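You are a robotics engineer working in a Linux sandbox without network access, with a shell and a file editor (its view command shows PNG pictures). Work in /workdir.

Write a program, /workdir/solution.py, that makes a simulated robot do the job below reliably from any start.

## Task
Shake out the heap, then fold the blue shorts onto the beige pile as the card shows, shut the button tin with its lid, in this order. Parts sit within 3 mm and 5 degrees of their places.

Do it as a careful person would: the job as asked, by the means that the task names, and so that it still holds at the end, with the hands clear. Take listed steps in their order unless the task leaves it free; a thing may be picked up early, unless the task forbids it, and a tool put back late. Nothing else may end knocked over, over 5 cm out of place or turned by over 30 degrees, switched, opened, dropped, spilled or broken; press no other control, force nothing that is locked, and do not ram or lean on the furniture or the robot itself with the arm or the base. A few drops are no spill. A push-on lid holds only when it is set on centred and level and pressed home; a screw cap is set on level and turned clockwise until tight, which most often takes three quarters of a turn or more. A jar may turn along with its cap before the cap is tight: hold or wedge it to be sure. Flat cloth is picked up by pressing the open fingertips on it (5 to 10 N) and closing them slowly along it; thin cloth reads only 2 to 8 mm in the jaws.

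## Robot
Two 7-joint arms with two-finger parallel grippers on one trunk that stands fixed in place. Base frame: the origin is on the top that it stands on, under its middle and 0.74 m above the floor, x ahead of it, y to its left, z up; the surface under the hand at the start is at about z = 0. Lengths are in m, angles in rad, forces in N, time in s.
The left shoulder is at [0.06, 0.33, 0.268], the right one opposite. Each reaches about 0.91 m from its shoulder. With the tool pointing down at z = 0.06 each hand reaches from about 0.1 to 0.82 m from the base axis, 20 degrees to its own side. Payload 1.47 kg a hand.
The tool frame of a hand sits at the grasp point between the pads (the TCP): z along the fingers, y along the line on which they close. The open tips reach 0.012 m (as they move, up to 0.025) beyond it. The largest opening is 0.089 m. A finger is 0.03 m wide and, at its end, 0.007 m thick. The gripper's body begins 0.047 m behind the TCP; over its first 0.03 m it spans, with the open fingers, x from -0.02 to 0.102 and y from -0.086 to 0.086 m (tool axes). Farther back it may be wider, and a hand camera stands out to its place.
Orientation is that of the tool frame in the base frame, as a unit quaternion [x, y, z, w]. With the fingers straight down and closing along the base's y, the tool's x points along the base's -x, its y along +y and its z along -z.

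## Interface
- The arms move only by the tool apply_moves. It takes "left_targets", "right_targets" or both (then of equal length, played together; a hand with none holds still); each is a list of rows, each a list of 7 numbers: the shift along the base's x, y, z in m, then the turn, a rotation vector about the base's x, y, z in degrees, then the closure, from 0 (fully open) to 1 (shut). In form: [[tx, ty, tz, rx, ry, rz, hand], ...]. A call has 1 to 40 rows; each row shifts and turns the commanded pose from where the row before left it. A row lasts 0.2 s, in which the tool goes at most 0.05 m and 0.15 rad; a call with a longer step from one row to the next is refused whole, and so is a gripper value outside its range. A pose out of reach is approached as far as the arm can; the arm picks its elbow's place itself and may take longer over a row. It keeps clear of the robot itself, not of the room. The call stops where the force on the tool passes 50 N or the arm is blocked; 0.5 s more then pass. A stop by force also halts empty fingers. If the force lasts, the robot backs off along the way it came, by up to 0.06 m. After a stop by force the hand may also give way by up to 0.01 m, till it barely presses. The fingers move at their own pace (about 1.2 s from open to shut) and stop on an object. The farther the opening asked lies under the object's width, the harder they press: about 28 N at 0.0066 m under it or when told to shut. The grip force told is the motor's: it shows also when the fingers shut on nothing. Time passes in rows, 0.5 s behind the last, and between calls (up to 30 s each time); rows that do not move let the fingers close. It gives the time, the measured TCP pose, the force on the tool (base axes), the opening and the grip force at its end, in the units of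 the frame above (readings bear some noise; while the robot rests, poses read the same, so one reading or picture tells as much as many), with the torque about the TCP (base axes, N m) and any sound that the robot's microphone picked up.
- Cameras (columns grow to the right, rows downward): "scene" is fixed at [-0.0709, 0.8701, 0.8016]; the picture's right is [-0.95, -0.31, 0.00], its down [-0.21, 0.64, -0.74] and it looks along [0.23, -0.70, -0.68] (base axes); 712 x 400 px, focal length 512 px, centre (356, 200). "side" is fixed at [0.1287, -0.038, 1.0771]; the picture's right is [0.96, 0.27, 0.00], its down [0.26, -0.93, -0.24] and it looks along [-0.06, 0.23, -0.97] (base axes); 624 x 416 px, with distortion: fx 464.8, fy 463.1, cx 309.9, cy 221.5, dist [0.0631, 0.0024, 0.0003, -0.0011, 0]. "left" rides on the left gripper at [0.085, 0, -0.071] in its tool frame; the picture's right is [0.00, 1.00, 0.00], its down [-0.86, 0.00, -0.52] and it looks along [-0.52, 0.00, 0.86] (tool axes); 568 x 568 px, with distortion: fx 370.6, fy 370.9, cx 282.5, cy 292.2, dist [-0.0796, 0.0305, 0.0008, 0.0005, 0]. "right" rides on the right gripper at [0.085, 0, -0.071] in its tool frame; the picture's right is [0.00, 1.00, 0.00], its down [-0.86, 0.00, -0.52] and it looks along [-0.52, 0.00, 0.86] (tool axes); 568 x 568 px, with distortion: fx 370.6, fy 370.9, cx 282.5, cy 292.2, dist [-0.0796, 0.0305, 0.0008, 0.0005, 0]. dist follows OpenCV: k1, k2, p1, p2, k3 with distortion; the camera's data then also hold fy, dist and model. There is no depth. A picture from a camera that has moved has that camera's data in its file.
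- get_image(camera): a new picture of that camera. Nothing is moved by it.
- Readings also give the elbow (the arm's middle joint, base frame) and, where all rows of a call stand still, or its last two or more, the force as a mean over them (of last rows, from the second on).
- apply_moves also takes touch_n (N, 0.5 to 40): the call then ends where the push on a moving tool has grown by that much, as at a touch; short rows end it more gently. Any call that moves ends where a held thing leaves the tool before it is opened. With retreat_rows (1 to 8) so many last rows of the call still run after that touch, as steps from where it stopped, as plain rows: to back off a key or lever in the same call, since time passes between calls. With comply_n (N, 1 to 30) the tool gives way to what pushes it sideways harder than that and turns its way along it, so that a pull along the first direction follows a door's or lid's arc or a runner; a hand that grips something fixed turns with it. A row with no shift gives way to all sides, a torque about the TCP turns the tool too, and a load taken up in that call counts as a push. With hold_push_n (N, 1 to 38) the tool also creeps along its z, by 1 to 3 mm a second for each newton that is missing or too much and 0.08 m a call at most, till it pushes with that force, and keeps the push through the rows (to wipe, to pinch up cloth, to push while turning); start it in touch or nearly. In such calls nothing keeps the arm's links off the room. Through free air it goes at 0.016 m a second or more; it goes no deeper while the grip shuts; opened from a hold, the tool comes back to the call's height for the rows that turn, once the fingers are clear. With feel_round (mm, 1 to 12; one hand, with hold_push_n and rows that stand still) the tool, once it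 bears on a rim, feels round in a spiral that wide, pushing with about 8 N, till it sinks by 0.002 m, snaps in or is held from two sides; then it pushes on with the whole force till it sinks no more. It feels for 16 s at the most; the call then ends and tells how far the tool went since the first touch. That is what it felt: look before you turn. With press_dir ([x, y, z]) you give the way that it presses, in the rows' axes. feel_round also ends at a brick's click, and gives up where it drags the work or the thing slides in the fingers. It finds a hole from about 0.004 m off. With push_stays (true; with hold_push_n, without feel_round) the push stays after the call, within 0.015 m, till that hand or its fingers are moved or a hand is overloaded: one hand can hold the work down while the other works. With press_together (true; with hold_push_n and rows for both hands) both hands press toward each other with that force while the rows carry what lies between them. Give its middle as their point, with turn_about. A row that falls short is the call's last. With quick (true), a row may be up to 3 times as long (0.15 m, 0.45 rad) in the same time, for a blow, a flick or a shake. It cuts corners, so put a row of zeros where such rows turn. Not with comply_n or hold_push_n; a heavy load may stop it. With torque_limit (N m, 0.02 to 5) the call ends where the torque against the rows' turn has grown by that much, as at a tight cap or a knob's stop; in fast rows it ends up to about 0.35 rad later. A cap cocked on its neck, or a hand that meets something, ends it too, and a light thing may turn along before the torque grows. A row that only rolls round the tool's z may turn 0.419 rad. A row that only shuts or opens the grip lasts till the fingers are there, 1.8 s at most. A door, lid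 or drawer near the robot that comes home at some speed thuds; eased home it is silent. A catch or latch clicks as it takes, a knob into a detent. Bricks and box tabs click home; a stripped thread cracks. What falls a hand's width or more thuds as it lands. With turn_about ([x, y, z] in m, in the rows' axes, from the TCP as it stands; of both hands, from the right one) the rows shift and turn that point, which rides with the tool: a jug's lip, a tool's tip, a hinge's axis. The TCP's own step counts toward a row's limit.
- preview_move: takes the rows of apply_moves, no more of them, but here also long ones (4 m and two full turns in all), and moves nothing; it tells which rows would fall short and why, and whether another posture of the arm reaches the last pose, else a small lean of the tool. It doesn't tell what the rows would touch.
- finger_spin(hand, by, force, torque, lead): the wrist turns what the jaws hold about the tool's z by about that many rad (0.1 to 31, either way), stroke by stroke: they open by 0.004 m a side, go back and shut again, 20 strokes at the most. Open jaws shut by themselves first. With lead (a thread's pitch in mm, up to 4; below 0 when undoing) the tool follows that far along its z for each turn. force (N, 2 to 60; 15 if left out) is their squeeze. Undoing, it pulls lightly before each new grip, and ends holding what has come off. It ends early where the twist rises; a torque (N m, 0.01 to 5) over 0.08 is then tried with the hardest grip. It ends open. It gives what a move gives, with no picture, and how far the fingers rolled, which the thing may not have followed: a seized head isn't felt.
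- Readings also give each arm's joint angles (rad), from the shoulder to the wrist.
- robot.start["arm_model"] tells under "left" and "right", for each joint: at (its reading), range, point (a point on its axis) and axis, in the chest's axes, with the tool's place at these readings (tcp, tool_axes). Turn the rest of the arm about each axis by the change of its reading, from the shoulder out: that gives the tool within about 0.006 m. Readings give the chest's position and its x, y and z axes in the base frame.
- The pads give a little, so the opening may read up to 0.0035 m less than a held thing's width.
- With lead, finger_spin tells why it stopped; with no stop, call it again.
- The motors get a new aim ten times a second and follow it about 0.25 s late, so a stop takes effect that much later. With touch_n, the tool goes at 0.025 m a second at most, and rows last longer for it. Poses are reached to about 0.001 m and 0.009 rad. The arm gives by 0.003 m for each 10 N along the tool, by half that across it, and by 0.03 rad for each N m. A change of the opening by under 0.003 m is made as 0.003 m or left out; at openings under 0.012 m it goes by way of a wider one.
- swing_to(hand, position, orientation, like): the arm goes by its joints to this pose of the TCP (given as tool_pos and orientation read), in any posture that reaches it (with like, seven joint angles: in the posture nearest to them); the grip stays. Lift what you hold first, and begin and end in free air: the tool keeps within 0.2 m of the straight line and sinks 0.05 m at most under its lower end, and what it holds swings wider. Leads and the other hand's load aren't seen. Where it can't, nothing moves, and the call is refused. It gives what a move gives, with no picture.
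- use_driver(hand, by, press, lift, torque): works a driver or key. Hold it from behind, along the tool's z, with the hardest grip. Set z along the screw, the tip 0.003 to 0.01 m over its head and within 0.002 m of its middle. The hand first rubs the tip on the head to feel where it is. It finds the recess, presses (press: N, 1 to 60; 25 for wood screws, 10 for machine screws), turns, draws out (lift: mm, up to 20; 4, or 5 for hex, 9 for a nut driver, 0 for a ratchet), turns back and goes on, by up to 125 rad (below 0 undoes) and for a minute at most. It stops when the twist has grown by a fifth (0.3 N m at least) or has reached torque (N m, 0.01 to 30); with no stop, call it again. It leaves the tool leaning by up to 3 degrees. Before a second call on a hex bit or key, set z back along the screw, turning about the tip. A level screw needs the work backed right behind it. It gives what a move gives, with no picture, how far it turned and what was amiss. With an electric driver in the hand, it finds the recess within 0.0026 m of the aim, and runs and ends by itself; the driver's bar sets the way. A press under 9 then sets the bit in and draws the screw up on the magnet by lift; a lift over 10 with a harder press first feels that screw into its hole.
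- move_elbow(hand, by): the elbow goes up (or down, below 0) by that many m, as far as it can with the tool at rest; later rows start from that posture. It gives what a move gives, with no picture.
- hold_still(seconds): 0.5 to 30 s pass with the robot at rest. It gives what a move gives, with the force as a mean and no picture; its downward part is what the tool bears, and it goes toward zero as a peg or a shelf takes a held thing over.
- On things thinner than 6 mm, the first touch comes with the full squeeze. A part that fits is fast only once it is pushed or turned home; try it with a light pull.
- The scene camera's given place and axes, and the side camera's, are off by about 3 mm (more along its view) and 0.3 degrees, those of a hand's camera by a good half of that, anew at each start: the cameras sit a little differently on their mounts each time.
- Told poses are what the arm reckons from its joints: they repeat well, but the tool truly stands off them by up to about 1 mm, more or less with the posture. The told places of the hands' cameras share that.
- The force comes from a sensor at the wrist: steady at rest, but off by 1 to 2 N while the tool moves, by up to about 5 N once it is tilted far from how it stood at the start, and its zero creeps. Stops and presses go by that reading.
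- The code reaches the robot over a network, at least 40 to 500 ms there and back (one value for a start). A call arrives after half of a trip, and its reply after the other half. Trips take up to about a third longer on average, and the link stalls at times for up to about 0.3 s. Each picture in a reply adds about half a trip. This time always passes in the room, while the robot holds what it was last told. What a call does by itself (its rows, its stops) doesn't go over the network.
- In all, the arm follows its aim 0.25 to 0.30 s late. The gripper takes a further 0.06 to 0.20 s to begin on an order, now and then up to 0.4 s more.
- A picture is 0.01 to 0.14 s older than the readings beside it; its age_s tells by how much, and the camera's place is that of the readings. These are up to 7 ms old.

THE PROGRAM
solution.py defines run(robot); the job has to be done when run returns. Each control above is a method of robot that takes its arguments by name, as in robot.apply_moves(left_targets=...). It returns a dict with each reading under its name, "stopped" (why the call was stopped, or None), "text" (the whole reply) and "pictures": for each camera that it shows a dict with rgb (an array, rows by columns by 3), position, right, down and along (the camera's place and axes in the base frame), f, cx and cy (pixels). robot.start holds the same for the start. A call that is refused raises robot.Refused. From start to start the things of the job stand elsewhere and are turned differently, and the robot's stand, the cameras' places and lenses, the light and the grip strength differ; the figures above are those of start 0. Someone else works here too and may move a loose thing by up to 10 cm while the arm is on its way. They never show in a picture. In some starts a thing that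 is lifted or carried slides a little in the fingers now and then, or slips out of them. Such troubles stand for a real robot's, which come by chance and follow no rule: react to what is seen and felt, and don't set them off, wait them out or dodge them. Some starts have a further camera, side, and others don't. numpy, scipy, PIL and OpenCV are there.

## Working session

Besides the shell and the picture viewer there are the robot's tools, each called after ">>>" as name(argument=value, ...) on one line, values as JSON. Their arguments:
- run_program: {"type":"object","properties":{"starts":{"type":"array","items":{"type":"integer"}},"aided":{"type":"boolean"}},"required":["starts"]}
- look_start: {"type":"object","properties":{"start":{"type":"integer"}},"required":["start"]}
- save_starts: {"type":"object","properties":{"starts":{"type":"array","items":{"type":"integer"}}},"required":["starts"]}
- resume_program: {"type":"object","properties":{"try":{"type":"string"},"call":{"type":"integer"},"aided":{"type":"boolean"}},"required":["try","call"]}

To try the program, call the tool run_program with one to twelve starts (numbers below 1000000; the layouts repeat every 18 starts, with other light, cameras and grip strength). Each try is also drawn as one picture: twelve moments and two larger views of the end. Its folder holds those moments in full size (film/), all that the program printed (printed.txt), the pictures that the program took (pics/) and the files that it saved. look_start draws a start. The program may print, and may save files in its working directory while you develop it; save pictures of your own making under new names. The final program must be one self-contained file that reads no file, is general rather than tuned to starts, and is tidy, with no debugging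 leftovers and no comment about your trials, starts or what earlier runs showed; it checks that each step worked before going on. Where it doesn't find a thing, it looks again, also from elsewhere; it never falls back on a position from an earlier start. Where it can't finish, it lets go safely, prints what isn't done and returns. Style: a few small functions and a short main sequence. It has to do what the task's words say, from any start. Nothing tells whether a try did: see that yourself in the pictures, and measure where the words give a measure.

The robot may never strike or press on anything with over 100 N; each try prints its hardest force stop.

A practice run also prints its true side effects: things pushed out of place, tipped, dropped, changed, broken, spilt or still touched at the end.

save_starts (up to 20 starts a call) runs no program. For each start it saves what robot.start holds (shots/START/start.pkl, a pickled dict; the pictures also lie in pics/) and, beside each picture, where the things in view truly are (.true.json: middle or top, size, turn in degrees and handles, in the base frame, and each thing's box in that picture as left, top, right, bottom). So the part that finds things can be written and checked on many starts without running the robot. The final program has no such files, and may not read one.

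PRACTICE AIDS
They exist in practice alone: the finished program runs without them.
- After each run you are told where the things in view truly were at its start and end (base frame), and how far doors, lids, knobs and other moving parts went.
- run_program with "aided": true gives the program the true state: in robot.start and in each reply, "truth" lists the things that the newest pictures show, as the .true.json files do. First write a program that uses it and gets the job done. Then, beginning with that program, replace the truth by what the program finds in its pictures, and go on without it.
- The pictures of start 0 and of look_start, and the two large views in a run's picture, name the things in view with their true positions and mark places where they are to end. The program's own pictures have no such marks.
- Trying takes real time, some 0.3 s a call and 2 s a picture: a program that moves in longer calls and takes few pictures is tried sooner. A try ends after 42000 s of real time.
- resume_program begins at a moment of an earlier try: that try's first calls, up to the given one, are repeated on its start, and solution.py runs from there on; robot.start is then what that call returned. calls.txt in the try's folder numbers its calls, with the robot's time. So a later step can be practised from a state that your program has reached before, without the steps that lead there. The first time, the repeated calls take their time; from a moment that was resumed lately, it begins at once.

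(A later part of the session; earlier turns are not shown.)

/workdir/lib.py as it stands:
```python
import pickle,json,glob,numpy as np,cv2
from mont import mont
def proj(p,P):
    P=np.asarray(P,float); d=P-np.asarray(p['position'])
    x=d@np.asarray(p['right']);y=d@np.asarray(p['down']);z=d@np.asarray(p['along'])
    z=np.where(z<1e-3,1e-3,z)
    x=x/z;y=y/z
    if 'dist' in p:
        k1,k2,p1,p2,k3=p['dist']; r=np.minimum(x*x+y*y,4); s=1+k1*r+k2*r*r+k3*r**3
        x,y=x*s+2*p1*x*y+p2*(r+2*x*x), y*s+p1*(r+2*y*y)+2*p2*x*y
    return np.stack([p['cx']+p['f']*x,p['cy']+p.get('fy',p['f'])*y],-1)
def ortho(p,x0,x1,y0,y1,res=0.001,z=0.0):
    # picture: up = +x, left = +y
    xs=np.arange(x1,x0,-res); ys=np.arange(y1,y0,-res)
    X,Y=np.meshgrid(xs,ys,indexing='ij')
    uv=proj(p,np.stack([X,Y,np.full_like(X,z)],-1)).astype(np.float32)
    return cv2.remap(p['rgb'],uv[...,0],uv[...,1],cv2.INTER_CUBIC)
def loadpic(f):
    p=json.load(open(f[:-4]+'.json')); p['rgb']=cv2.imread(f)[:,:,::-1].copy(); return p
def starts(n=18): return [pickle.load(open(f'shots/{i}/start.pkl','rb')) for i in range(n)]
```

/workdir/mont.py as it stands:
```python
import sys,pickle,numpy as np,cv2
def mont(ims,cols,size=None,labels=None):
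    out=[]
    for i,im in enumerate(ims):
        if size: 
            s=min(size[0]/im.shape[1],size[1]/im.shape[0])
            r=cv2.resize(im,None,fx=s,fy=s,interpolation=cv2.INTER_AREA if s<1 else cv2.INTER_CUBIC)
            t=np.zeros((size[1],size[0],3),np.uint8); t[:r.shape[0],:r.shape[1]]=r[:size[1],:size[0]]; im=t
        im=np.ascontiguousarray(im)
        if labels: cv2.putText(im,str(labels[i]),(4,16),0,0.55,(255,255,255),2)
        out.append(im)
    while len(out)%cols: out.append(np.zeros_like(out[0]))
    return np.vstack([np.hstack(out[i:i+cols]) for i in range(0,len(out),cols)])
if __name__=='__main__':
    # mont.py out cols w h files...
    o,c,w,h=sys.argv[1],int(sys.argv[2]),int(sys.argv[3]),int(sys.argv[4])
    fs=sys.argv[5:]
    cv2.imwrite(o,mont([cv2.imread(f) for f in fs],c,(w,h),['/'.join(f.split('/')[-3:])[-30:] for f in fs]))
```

View /workdir/v/a.png

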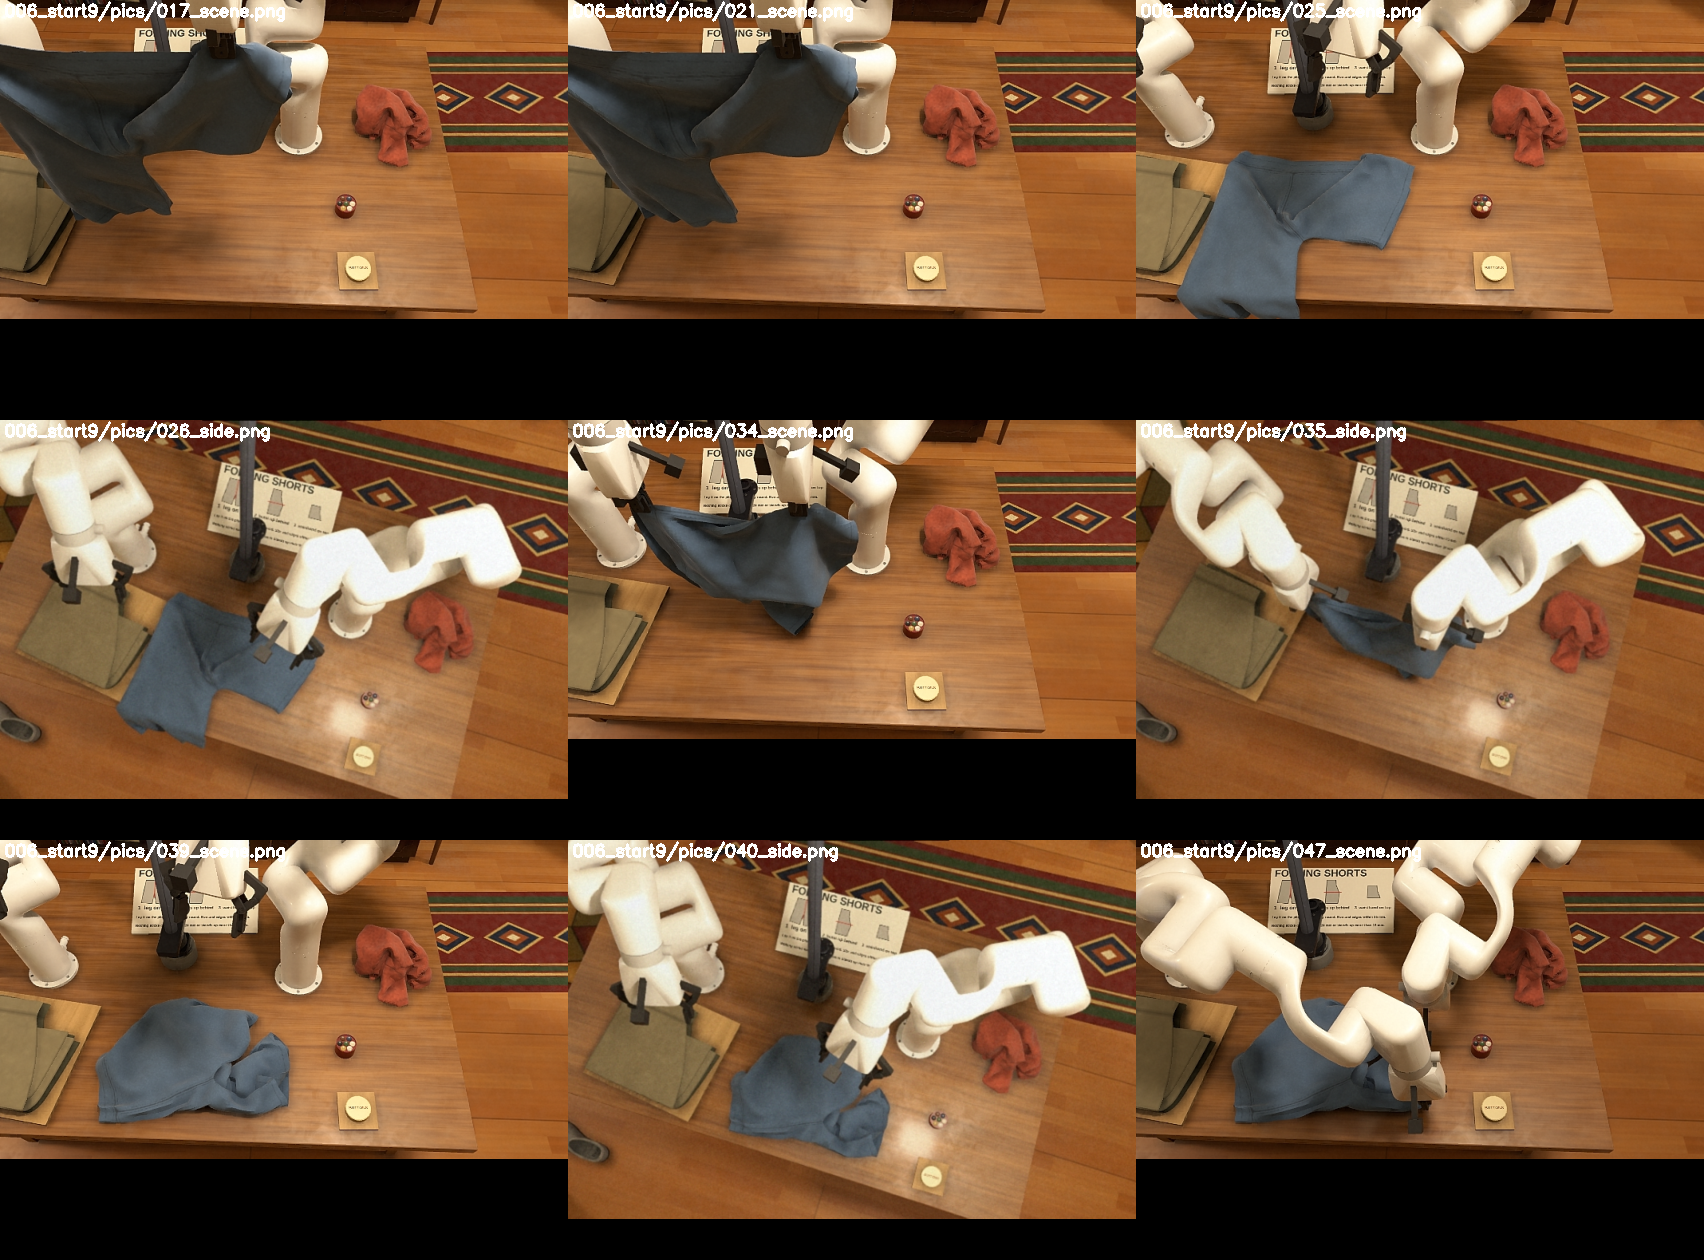

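```bash
cd /workdir; for s in 31 22 6 3 1 14; do echo $s; ls runs/006_start$s/pics | grep png | tr '\n' ' '; echo; done; python3 mont.py v/a.png 3 568 568 runs/006_start9/pics/027_left.png runs/006_start9/pics/028_right.png runs/006_start9/pics/026_side.png runs/006_start4/pics/027_left.png runs/006_start4/pics/028_right.png runs/006_start4/pics/026_side.png
```

```text
31
000_left.png 000_right.png 000_scene.png 000_side.png 002_right.png 005_left.png 011_right.png 012_scene.png 014_right.png 015_scene.png 021_left.png 022_scene.png 025_left.png 026_scene.png 031_scene.png 033_scene.png 034_left.png 035_right.png 037_scene.png 038_left.png 039_right.png 043_scene.png 044_side.png 045_left.png 046_right.png 
22
000_left.png 000_right.png 000_scene.png 000_side.png 002_right.png 005_left.png 011_right.png 012_scene.png 014_right.png 016_scene.png 022_left.png 023_scene.png 026_left.png 027_scene.png 032_scene.png 034_scene.png 035_left.png 036_right.png 038_scene.png 039_left.png 040_right.png 044_scene.png 045_side.png 046_left.png 047_right.png 
6
000_left.png 000_right.png 000_scene.png 000_side.png 002_right.png 005_left.png 011_right.png 012_scene.png 014_right.png 015_scene.png 021_left.png 022_scene.png 025_left.png 026_scene.png 031_scene.png 033_scene.png 034_left.png 035_right.png 037_scene.png 038_left.png 039_right.png 043_scene.png 044_side.png 045_left.png 046_right.png 
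3
000_left.png 000_right.png 000_scene.png 000_side.png 002_right.png 005_left.png 011_right.png 012_scene.png 014_right.png 015_scene.png 021_left.png 022_scene.png 025_left.png 026_scene.png 031_scene.png 033_scene.png 034_left.png 035_right.png 037_scene.png 038_left.png 039_right.png 044_scene.png 045_side.png 046_left.png 047_right.png 
1
000_left.png 000_right.png 000_scene.png 000_side.png 002_right.png 005_left.png 011_right.png 012_scene.png 014_right.png 015_scene.png 021_left.png 022_scene.png 025_left.png 026_scene.png 031_scene.png 033_scene.png 034_left.png 035_right.png 037_scene.png 038_left.png 039_right.png 043_scene.png 044_side.png 045_left.png 046_right.png 
14
000_left.png 000_right.png 000_scene.png 000_side.png 002_right.png 005_left.png 011_right.png 012_scene.png 014_right.png 015_scene.png 021_left.png 022_scene.png 025_left.png 026_scene.png 031_scene.png 033_scene.png 034_left.png 035_right.png 037_scene.png 038_left.png 039_right.png 044_scene.png 045_side.png 046_left.png 047_right.png 
```

View /workdir/v/a.png

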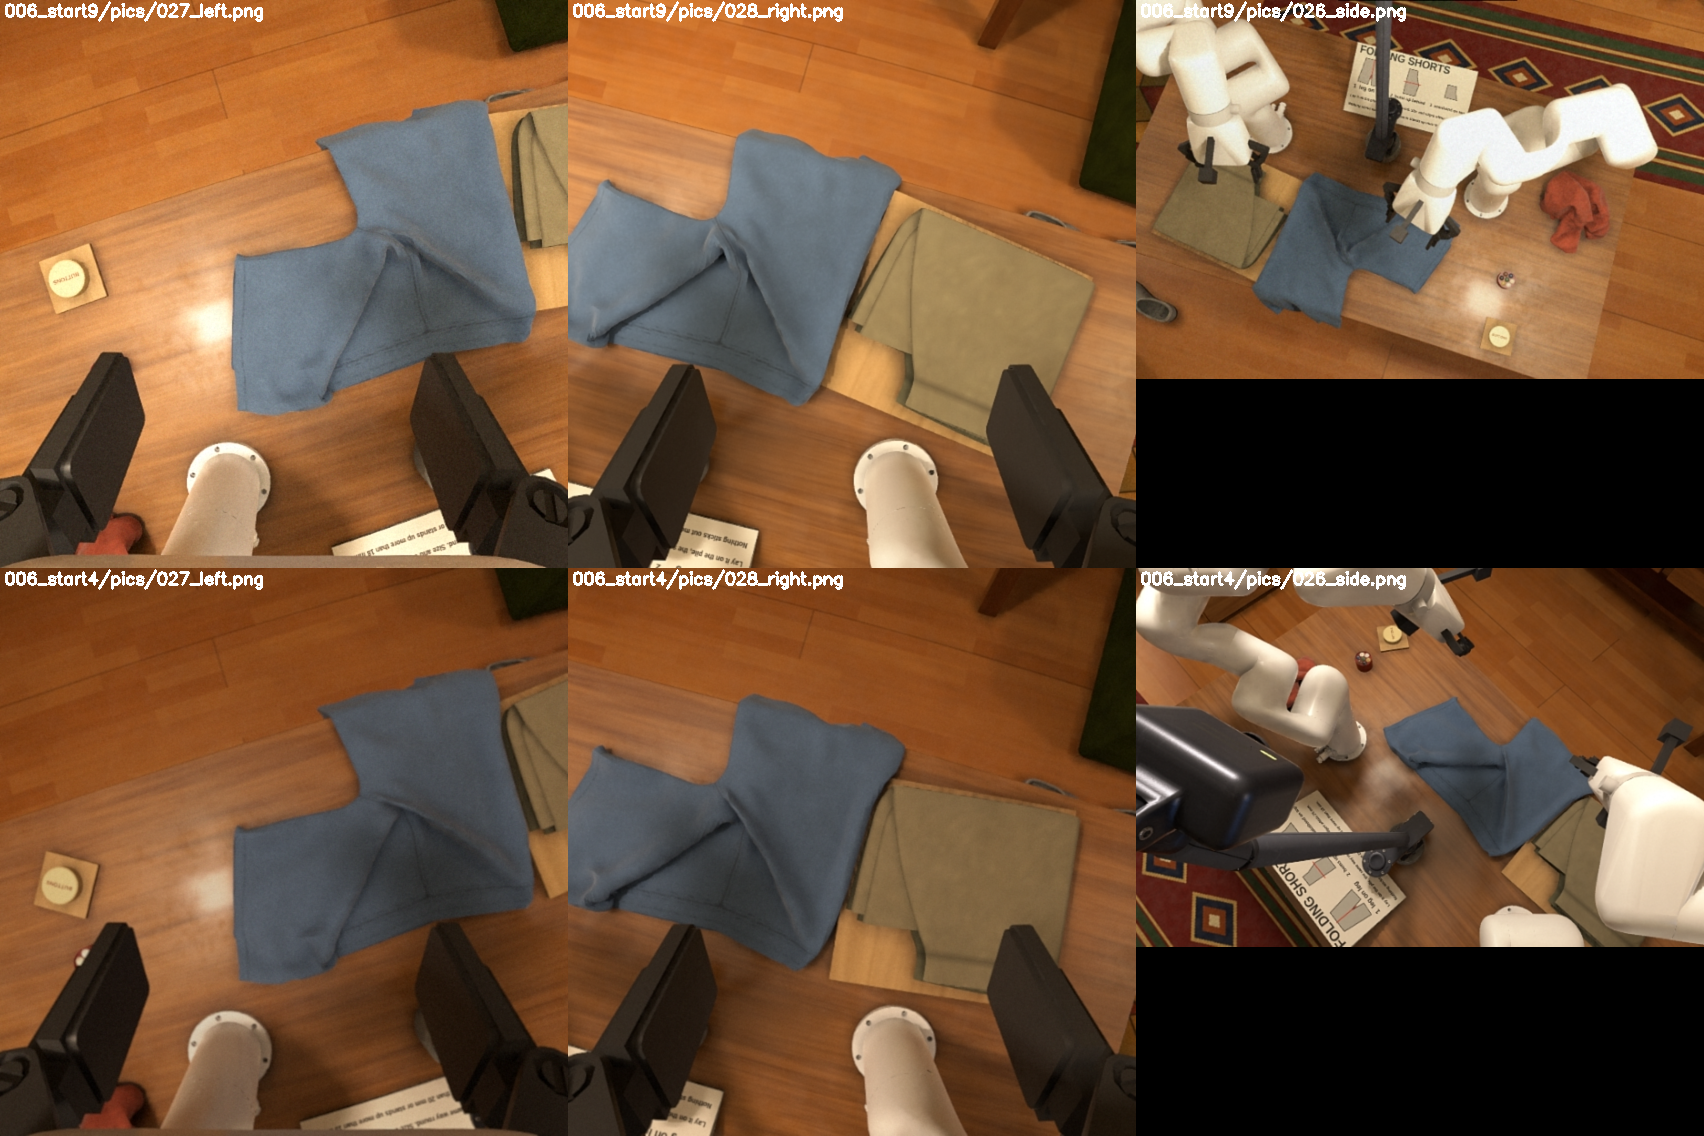

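```bash
cd /workdir; R=runs/006_start31/pics; python3 mont.py v/a.png 4 450 400 $R/005_left.png $R/011_right.png $R/012_scene.png $R/014_right.png $R/021_left.png $R/022_scene.png $R/025_left.png $R/026_scene.png $R/033_scene.png $R/037_scene.png $R/038_left.png $R/039_right.png $R/043_scene.png $R/044_side.png $R/045_left.png $R/046_right.png
```

```text
(no output)
```

View /workdir/v/a.png

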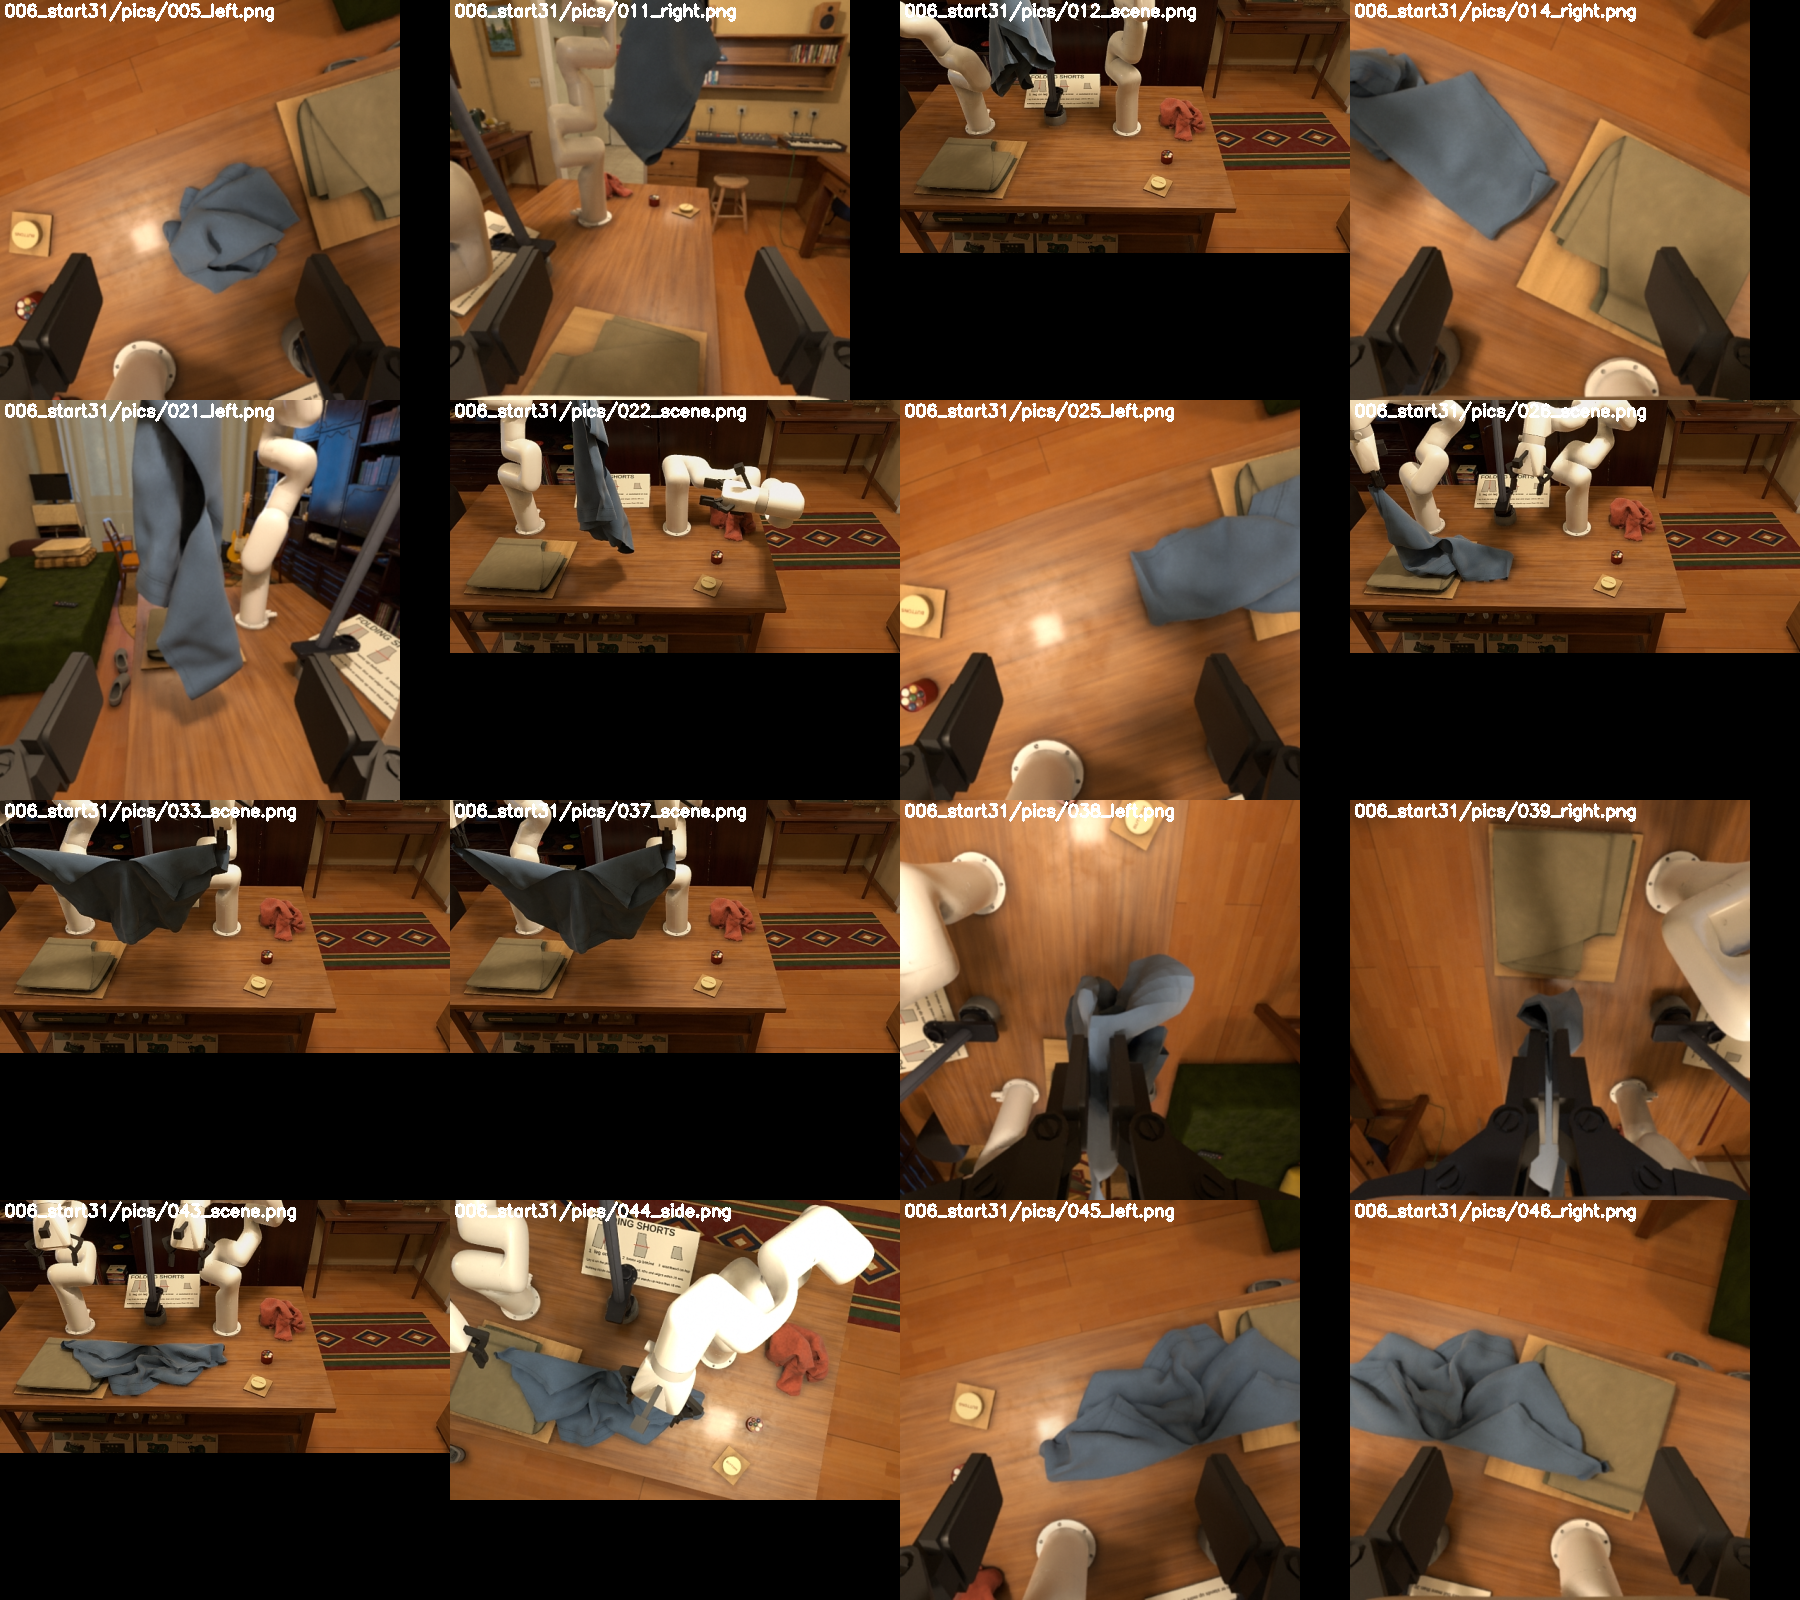

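```bash
cd /workdir; L=""; for s in 22 6 3 1; do R=runs/006_start$s/pics; fs=($(ls $R/*.png | tail -n +7)); L="$L ${fs[0]} ${fs[2]} ${fs[4]} ${fs[6]} ${fs[12]} ${fs[17]}"; done; python3 mont.py v/a.png 6 330 330 $L; grep -h "TRUE\|ell\|first\|tail" runs/006_start22/printed.txt | cut -c1-220
```

```text
first [0.318 0.184] [0.30489802 0.15701226] -115.89560032779353
hang1 TRUE [[0.311, 0.09, 0.043], [0.271, 0.001, 0.644], [0.325, -0.015, 0.247], [0.421, 0.031, 0.066]] neck [0.281, -0.039, 0.125] open 0.13 top 0.691 {'corners': [[0.217, -0.05, 0.465], [0.403, -0.064, 0.187], [0.432, 
ell 0.6620000000000006
tail [0.36  0.004] [0.36054503 0.02899406] 88.75077617637442
lay1 TRUE [[0.307, 0.027, 0.001], [0.262, 0.275, 0.395], [0.279, 0.12, 0.006], [0.425, 0.01, 0.013]] neck [0.234, 0.036, 0.002] open 0.25 top 0.435 {'corners': [[0.452, 0.025, 0.011], [0.382, 0.226, 0.142], [0.227, 0.351
pinch2 TRUE [[0.307, 0.027, 0.001], [0.262, 0.275, 0.395], [0.279, 0.12, 0.006], [0.425, 0.01, 0.013]] neck [0.234, 0.036, 0.002] open 0.25 top 0.435 {'corners': [[0.452, 0.025, 0.011], [0.382, 0.226, 0.142], [0.227, 0.3
hang2 TRUE [[0.293, -0.01, 0.342], [0.341, 0.077, 0.19], [0.199, 0.033, 0.512], [0.328, 0.077, 0.775]] neck [0.26, 0.064, 0.692] open 0.11 top 0.802 {'corners': [[0.281, -0.029, 0.341], [0.401, 0.074, 0.485], [0.354, 0.1
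ell 0.7068000000000006
tail [0.332 0.036] [0.33925956 0.01207723] -73.11915585559713
lay2 TRUE [[0.205, -0.091, 0.006], [0.362, -0.016, 0.001], [0.376, -0.125, 0.104], [0.335, -0.307, 0.297]] neck [0.34, -0.221, 0.235] open 0.24 top 0.337 {'corners': [[0.267, -0.315, 0.094], [0.374, -0.314, 0.116], [0.40
both TRUE [[0.298, -0.045, 0.141], [0.368, 0.294, 0.486], [0.409, -0.008, 0.439], [0.339, -0.267, 0.506]] neck [0.365, -0.181, 0.511] open 0.22 top 0.542 {'corners': [[0.329, -0.293, 0.531], [0.329, -0.293, 0.531], [0.36
taut TRUE [[0.306, -0.04, 0.142], [0.368, 0.3, 0.487], [0.396, -0.013, 0.417], [0.338, -0.267, 0.504]] neck [0.36, -0.182, 0.499] open 0.19 top 0.545 {'corners': [[0.317, -0.287, 0.53], [0.329, -0.295, 0.524], [0.368, 0.
shaken TRUE [[0.304, -0.059, 0.117], [0.369, 0.288, 0.486], [0.408, -0.016, 0.383], [0.339, -0.26, 0.497]] neck [0.365, -0.183, 0.474] open 0.2 top 0.543 {'corners': [[0.317, -0.274, 0.529], [0.33, -0.282, 0.522], [0.37,
laid TRUE [[0.438, -0.042, 0.002], [0.263, 0.286, 0.002], [0.349, -0.018, 0.033], [0.241, -0.246, 0.045]] neck [0.279, -0.16, 0.01] open 0.42 top 0.082 {'corners': [[0.185, -0.232, 0.032], [0.411, -0.171, 0.01], [0.31, 0
```

View /workdir/v/a.png

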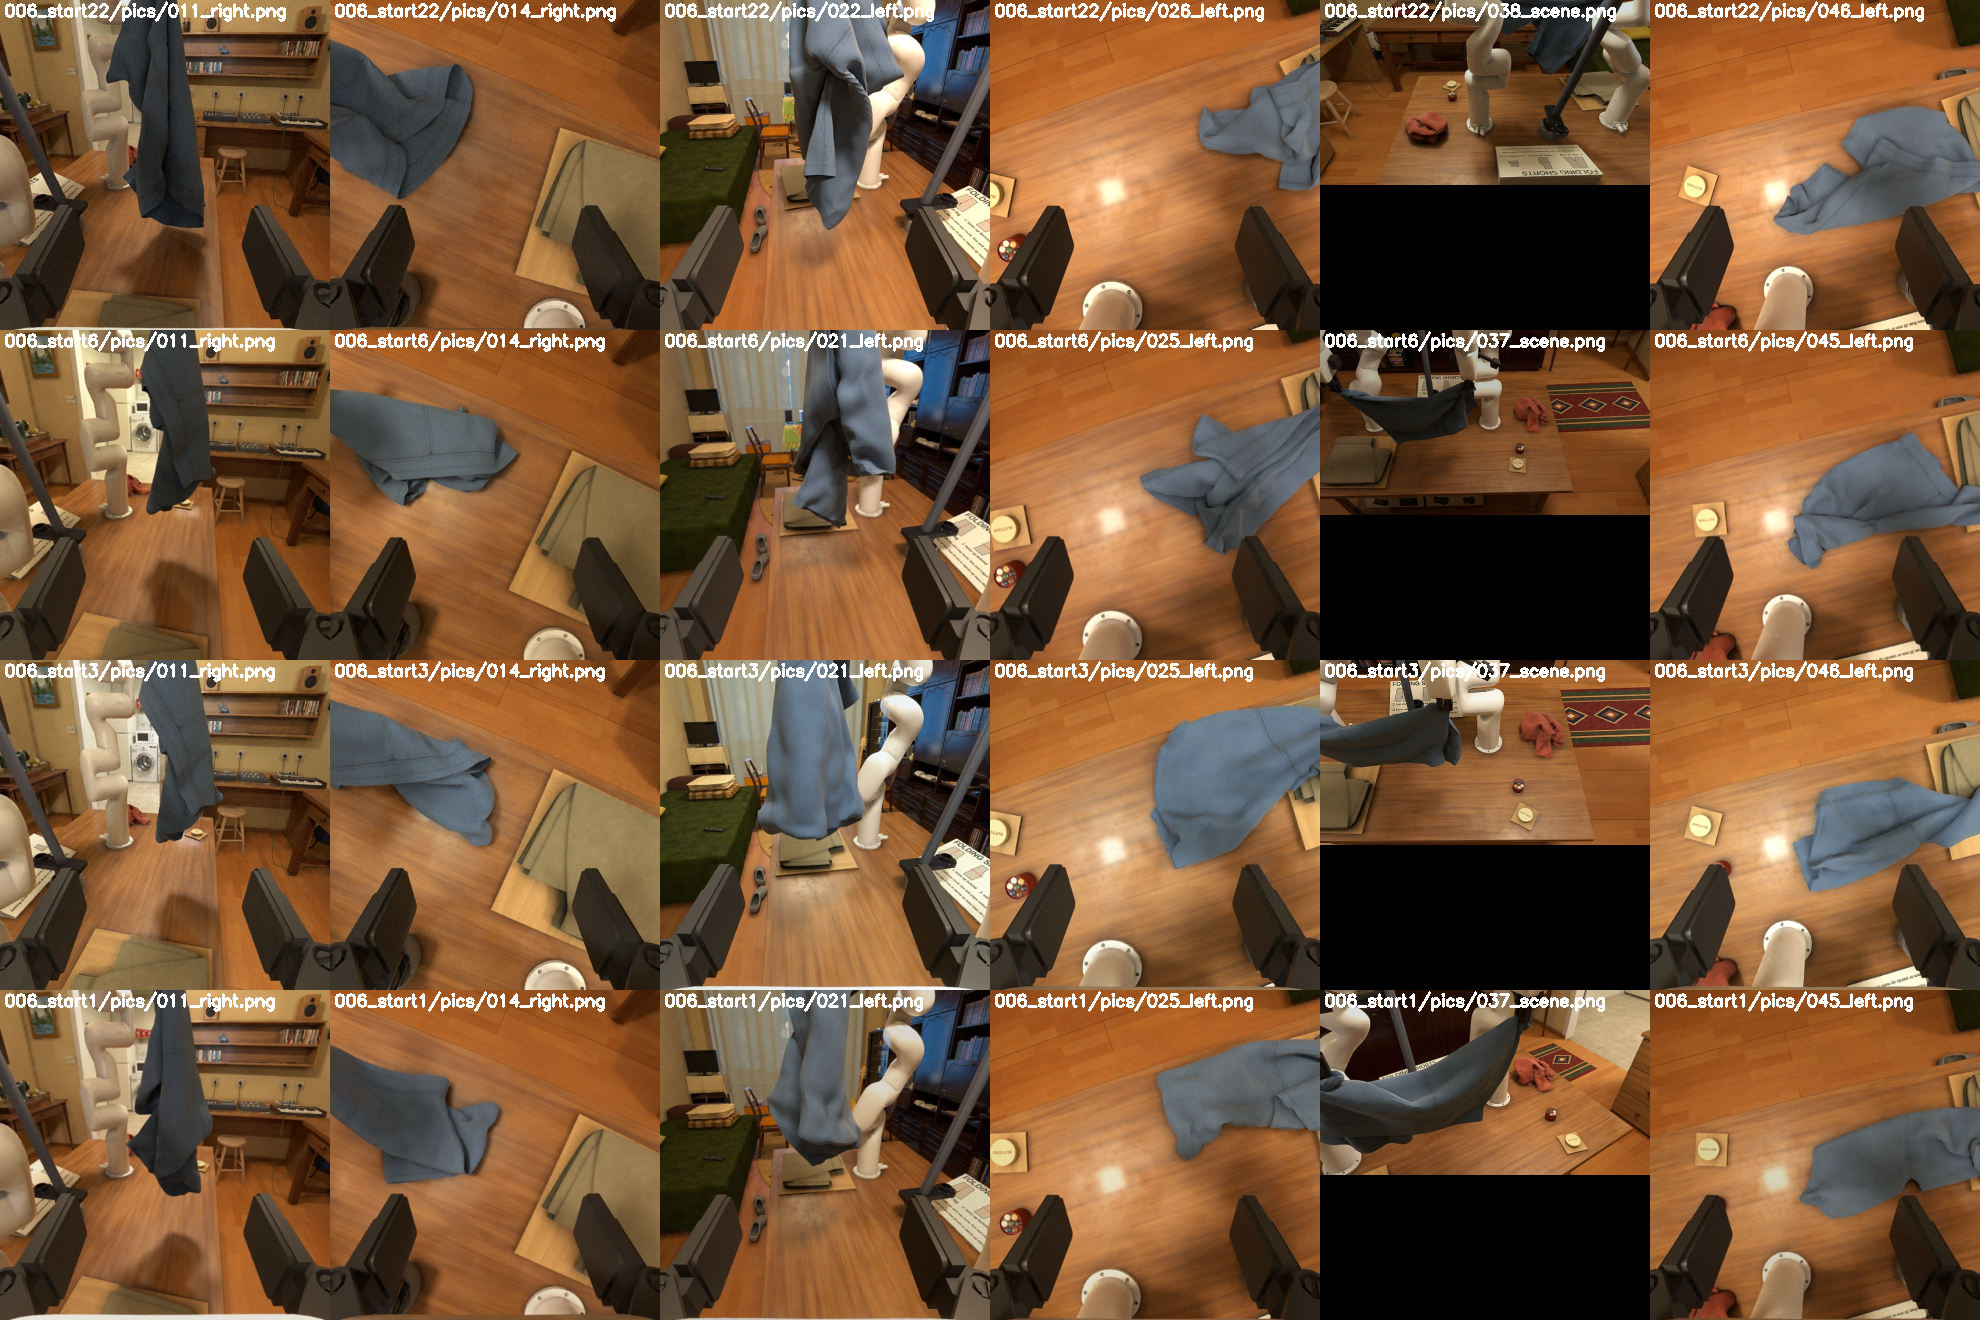

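```bash
cd /workdir; for s in 31 6 3 1 14; do echo == $s; grep -h "^hang\|^ell\|^first\|^tail\|^lay\|^taut" runs/006_start$s/printed.txt | sed 's/{.*//' | cut -c1-170; grep -h -A3 "^tail" runs/006_start$s/printed.txt | grep -o "[lr] \[[^]]*\] w[0-9.]*" | awk '{printf "%s ", $0} END {print ""}' | cut -c1-300; done
```

```text
== 31
first [0.314 0.186] [0.29867468 0.1602098 ] -120.72006139686464
hang1 TRUE [[0.348, -0.078, 0.362], [0.396, 0.108, 0.487], [0.352, 0.06, 0.515], [0.383, 0.035, 0.411]] neck [0.338, 0.037, 0.517] open 0.12 top 0.736 
ell 0.3350000000000003
tail [ 0.344 -0.078] [ 0.33855963 -0.05359913] 102.56896690092233
lay1 TRUE [[0.351, -0.075, 0.028], [0.411, 0.206, 0.002], [0.352, 0.182, 0.001], [0.368, 0.098, 0.001]] neck [0.332, 0.149, 0.001] open 0.25 top 0.148 
hang2 TRUE [[0.326, 0.066, 0.812], [0.356, 0.16, 0.119], [0.304, 0.049, 0.141], [0.441, 0.107, 0.335]] neck [0.377, 0.038, 0.249] open 0.09 top 0.816 
ell 0.7738000000000007
tail [0.302 0.07 ] [0.30674154 0.04545376] -79.06696543870872
lay2 TRUE [[0.34, -0.319, 0.401], [0.369, 0.044, 0.002], [0.27, -0.016, 0.008], [0.363, -0.182, 0.041]] neck [0.315, -0.147, 0.041] open 0.25 top 0.401 
taut TRUE [[0.329, -0.34, 0.535], [0.352, 0.326, 0.451], [0.297, 0.17, 0.188], [0.297, -0.06, 0.167]] neck [0.378, 0.043, 0.199] open 0.21 top 0.538 
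r [0.339, -0.053, 0.034] w44.3 r [0.34, -0.053, 0.028] w2.7 l [0.305, 0.046, 0.031] w44.7 l [0.306, 0.044, 0.03] w10.1 
== 6
first [0.168 0.224] [0.18400075 0.19862332] -57.76734422227254
hang1 TRUE [[0.284, -0.019, 0.517], [0.351, 0.013, 0.157], [0.418, -0.069, 0.304], [0.353, -0.005, 0.574]] neck [0.345, -0.082, 0.477] open 0.11 top 0.717 
ell 0.26660000000000017
tail [ 0.41 -0.09] [ 0.40125422 -0.06657968] 110.47699415975495
lay1 TRUE [[0.267, 0.121, 0.031], [0.342, 0.033, 0.001], [0.419, -0.092, 0.004], [0.344, 0.147, 0.033]] neck [0.308, 0.03, 0.045] open 0.2 top 0.132 
hang2 TRUE [[0.291, 0.012, 0.142], [0.334, 0.175, 0.364], [0.331, 0.077, 0.812], [0.358, 0.159, 0.473]] neck [0.361, 0.121, 0.651] open 0.12 top 0.813 
ell 0.4663000000000005
tail [0.342 0.162] [0.33707859 0.13748919] -101.35318559809755
lay2 TRUE [[0.289, 0.023, 0.001], [0.18, 0.071, 0.028], [0.348, -0.325, 0.125], [0.301, -0.016, 0.077]] neck [0.376, -0.189, 0.083] open 0.28 top 0.139 
taut TRUE [[0.276, 0.28, 0.363], [0.298, -0.049, 0.2], [0.332, -0.281, 0.523], [0.342, -0.078, 0.231]] neck [0.326, -0.176, 0.39] open 0.15 top 0.554 
r [0.401, -0.066, 0.035] w45.3 r [0.402, -0.066, 0.028] w6.4 l [0.336, 0.138, 0.031] w45.3 l [0.337, 0.138, 0.027] w5.3 
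== 3
first [0.174 0.226] [0.18783551 0.19938086] -62.536479817390386
hang1 TRUE [[0.281, 0.012, 0.518], [0.316, 0.091, 0.174], [0.383, -0.029, 0.303], [0.334, 0.013, 0.569]] neck [0.325, -0.064, 0.477] open 0.11 top 0.716 
ell 0.4660000000000004
tail [ 0.286 -0.084] [ 0.29800896 -0.06207319] 61.291180327246295
lay1 TRUE [[0.282, 0.23, 0.05], [0.321, -0.013, 0.002], [0.441, -0.024, 0.015], [0.335, 0.21, 0.102]] neck [0.323, 0.109, 0.053] open 0.2 top 0.259 
hang2 TRUE [[0.324, 0.058, 0.261], [0.341, 0.072, 0.776], [0.255, 0.023, 0.556], [0.409, 0.099, 0.309]] neck [0.334, 0.039, 0.442] open 0.12 top 0.827 
ell 0.5504000000000006
tail [0.336 0.148] [0.3318243 0.1233512] -99.61506985871428
lay2 TRUE [[0.326, 0.112, 0.002], [0.333, -0.313, 0.128], [0.295, -0.142, 0.026], [0.472, 0.013, 0.001]] neck [0.419, -0.093, 0.002] open 0.37 top 0.191 
taut TRUE [[0.308, 0.215, 0.298], [0.312, -0.235, 0.498], [0.305, -0.165, 0.255], [0.358, 0.198, 0.323]] neck [0.324, 0.029, 0.275] open 0.14 top 0.551 
r [0.297, -0.062, 0.033] w44.8 r [0.298, -0.061, 0.03] w8.1 l [0.33, 0.124, 0.032] w45.1 l [0.332, 0.123, 0.03] w3.7 
== 1
first [0.198 0.188] [0.21953884 0.16711751] -44.113590452371724
hang1 TRUE [[0.317, 0.101, 0.122], [0.317, 0.071, 0.415], [0.345, 0.087, 0.674], [0.409, 0.058, 0.314]] neck [0.387, 0.064, 0.49] open 0.09 top 0.698 
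ell 0.5094000000000004
tail [ 0.298 -0.06 ] [ 0.30396872 -0.03572296] 76.18730587931755
lay1 TRUE [[0.321, 0.01, 0.001], [0.32, 0.287, 0.002], [0.346, 0.317, 0.232], [0.417, 0.055, 0.013]] neck [0.383, 0.216, 0.067] open 0.23 top 0.278 
hang2 TRUE [[0.355, 0.002, 0.626], [0.344, 0.022, 0.267], [0.357, 0.062, 0.39], [0.354, 0.007, 0.72]] neck [0.395, 0.046, 0.577] open 0.1 top 0.818 
ell 0.4943000000000005
tail [0.314 0.098] [0.3284679  0.07761177] -54.63970400472285
lay2 TRUE [[0.314, -0.213, 0.03], [0.373, 0.056, 0.002], [0.417, 0.015, 0.006], [0.293, -0.298, 0.048]] neck [0.338, -0.146, 0.002] open 0.29 top 0.142 
taut TRUE [[0.272, -0.288, 0.337], [0.323, 0.195, 0.49], [0.342, 0.089, 0.266], [0.307, -0.262, 0.408]] neck [0.342, -0.099, 0.324] open 0.19 top 0.54 
r [0.303, -0.035, 0.034] w45.6 r [0.304, -0.035, 0.033] w4.8 l [0.327, 0.078, 0.033] w44.4 l [0.329, 0.076, 0.032] w8.0 
== 14
first [0.196 0.184] [0.21792824 0.16352679] -43.03463984294139
hang1 TRUE [[0.325, 0.079, 0.104], [0.319, 0.081, 0.404], [0.327, 0.085, 0.659], [0.41, 0.05, 0.301]] neck [0.381, 0.061, 0.475] open 0.1 top 0.694 
ell 0.42530000000000034
tail [ 0.3   -0.128] [ 0.30832524 -0.10442691] 70.548445704562
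lay1 TRUE [[0.317, 0.051, 0.001], [0.302, 0.128, 0.002], [0.358, 0.291, 0.115], [0.387, -0.014, 0.011]] neck [0.4, 0.118, 0.032] open 0.23 top 0.189 
hang2 TRUE [[0.307, 0.053, 0.567], [0.364, 0.051, 0.275], [0.38, 0.138, 0.436], [0.319, 0.051, 0.694]] neck [0.387, 0.037, 0.602] open 0.1 top 0.816 
ell 0.3580000000000003
tail [0.33  0.064] [0.33708886 0.0400261 ] -73.5275323647844
lay2 TRUE [[0.289, -0.123, 0.007], [0.399, -0.081, 0.001], [0.42, 0.022, 0.034], [0.285, -0.28, 0.046]] neck [0.398, -0.158, 0.022] open 0.21 top 0.153 
taut TRUE [[0.278, -0.19, 0.276], [0.285, 0.147, 0.304], [0.363, 0.169, 0.495], [0.33, -0.201, 0.409]] neck [0.358, -0.02, 0.441] open 0.14 top 0.552 
r [0.308, -0.105, 0.034] w44.8 r [0.309, -0.104, 0.028] w9.2 l [0.335, 0.04, 0.032] w45.2 l [0.337, 0.038, 0.033] w6.8 
```

```bash
cd /workdir; cat > t.py <<'E'
from lib import *
a=[]
for f in ['runs/006_start9/pics/027_left.png','runs/006_start9/pics/028_right.png']:
    p=loadpic(f); o=ortho(p,0.08,0.62,-0.56,0.36,0.001,0.003)
    o=np.ascontiguousarray(o)
    for x in np.arange(0.1,0.62,0.1): cv2.line(o,(0,int((0.62-x)*1000)),(12,int((0.62-x)*1000)),(255,255,255)); cv2.putText(o,'%.1f'%x,(14,int((0.62-x)*1000)),0,0.4,(255,255,255))
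    for y in np.arange(-0.5,0.36,0.1): cv2.line(o,(int((0.36-y)*1000),0),(int((0.36-y)*1000),12),(255,255,255)); cv2.putText(o,'%.1f'%y,(int((0.36-y)*1000),24),0,0.4,(255,255,255))
    a.append(o)
cv2.imwrite('v/a.png',cv2.resize(np.vstack(a)[:,:,::-1],None,fx=1.4,fy=1.4))
E
python3 t.py; grep -h "^F0" runs/006_start9/printed.txt | cut -c1-600 | head -1
```

```text
F0 TRUE [[0.539, -0.165, -0.101], [0.187, 0.257, 0.002], [0.149, 0.183, 0.011], [0.147, -0.163, 0.015]] neck [0.148, -0.003, 0.001] open 0.58 top 0.039 {'corners': [[0.507, -0.217, -0.012], [0.533, 0.043, -0.05], [0.164, 0.283, 0.013], [0.139, -0.166, 0.01]]}
```

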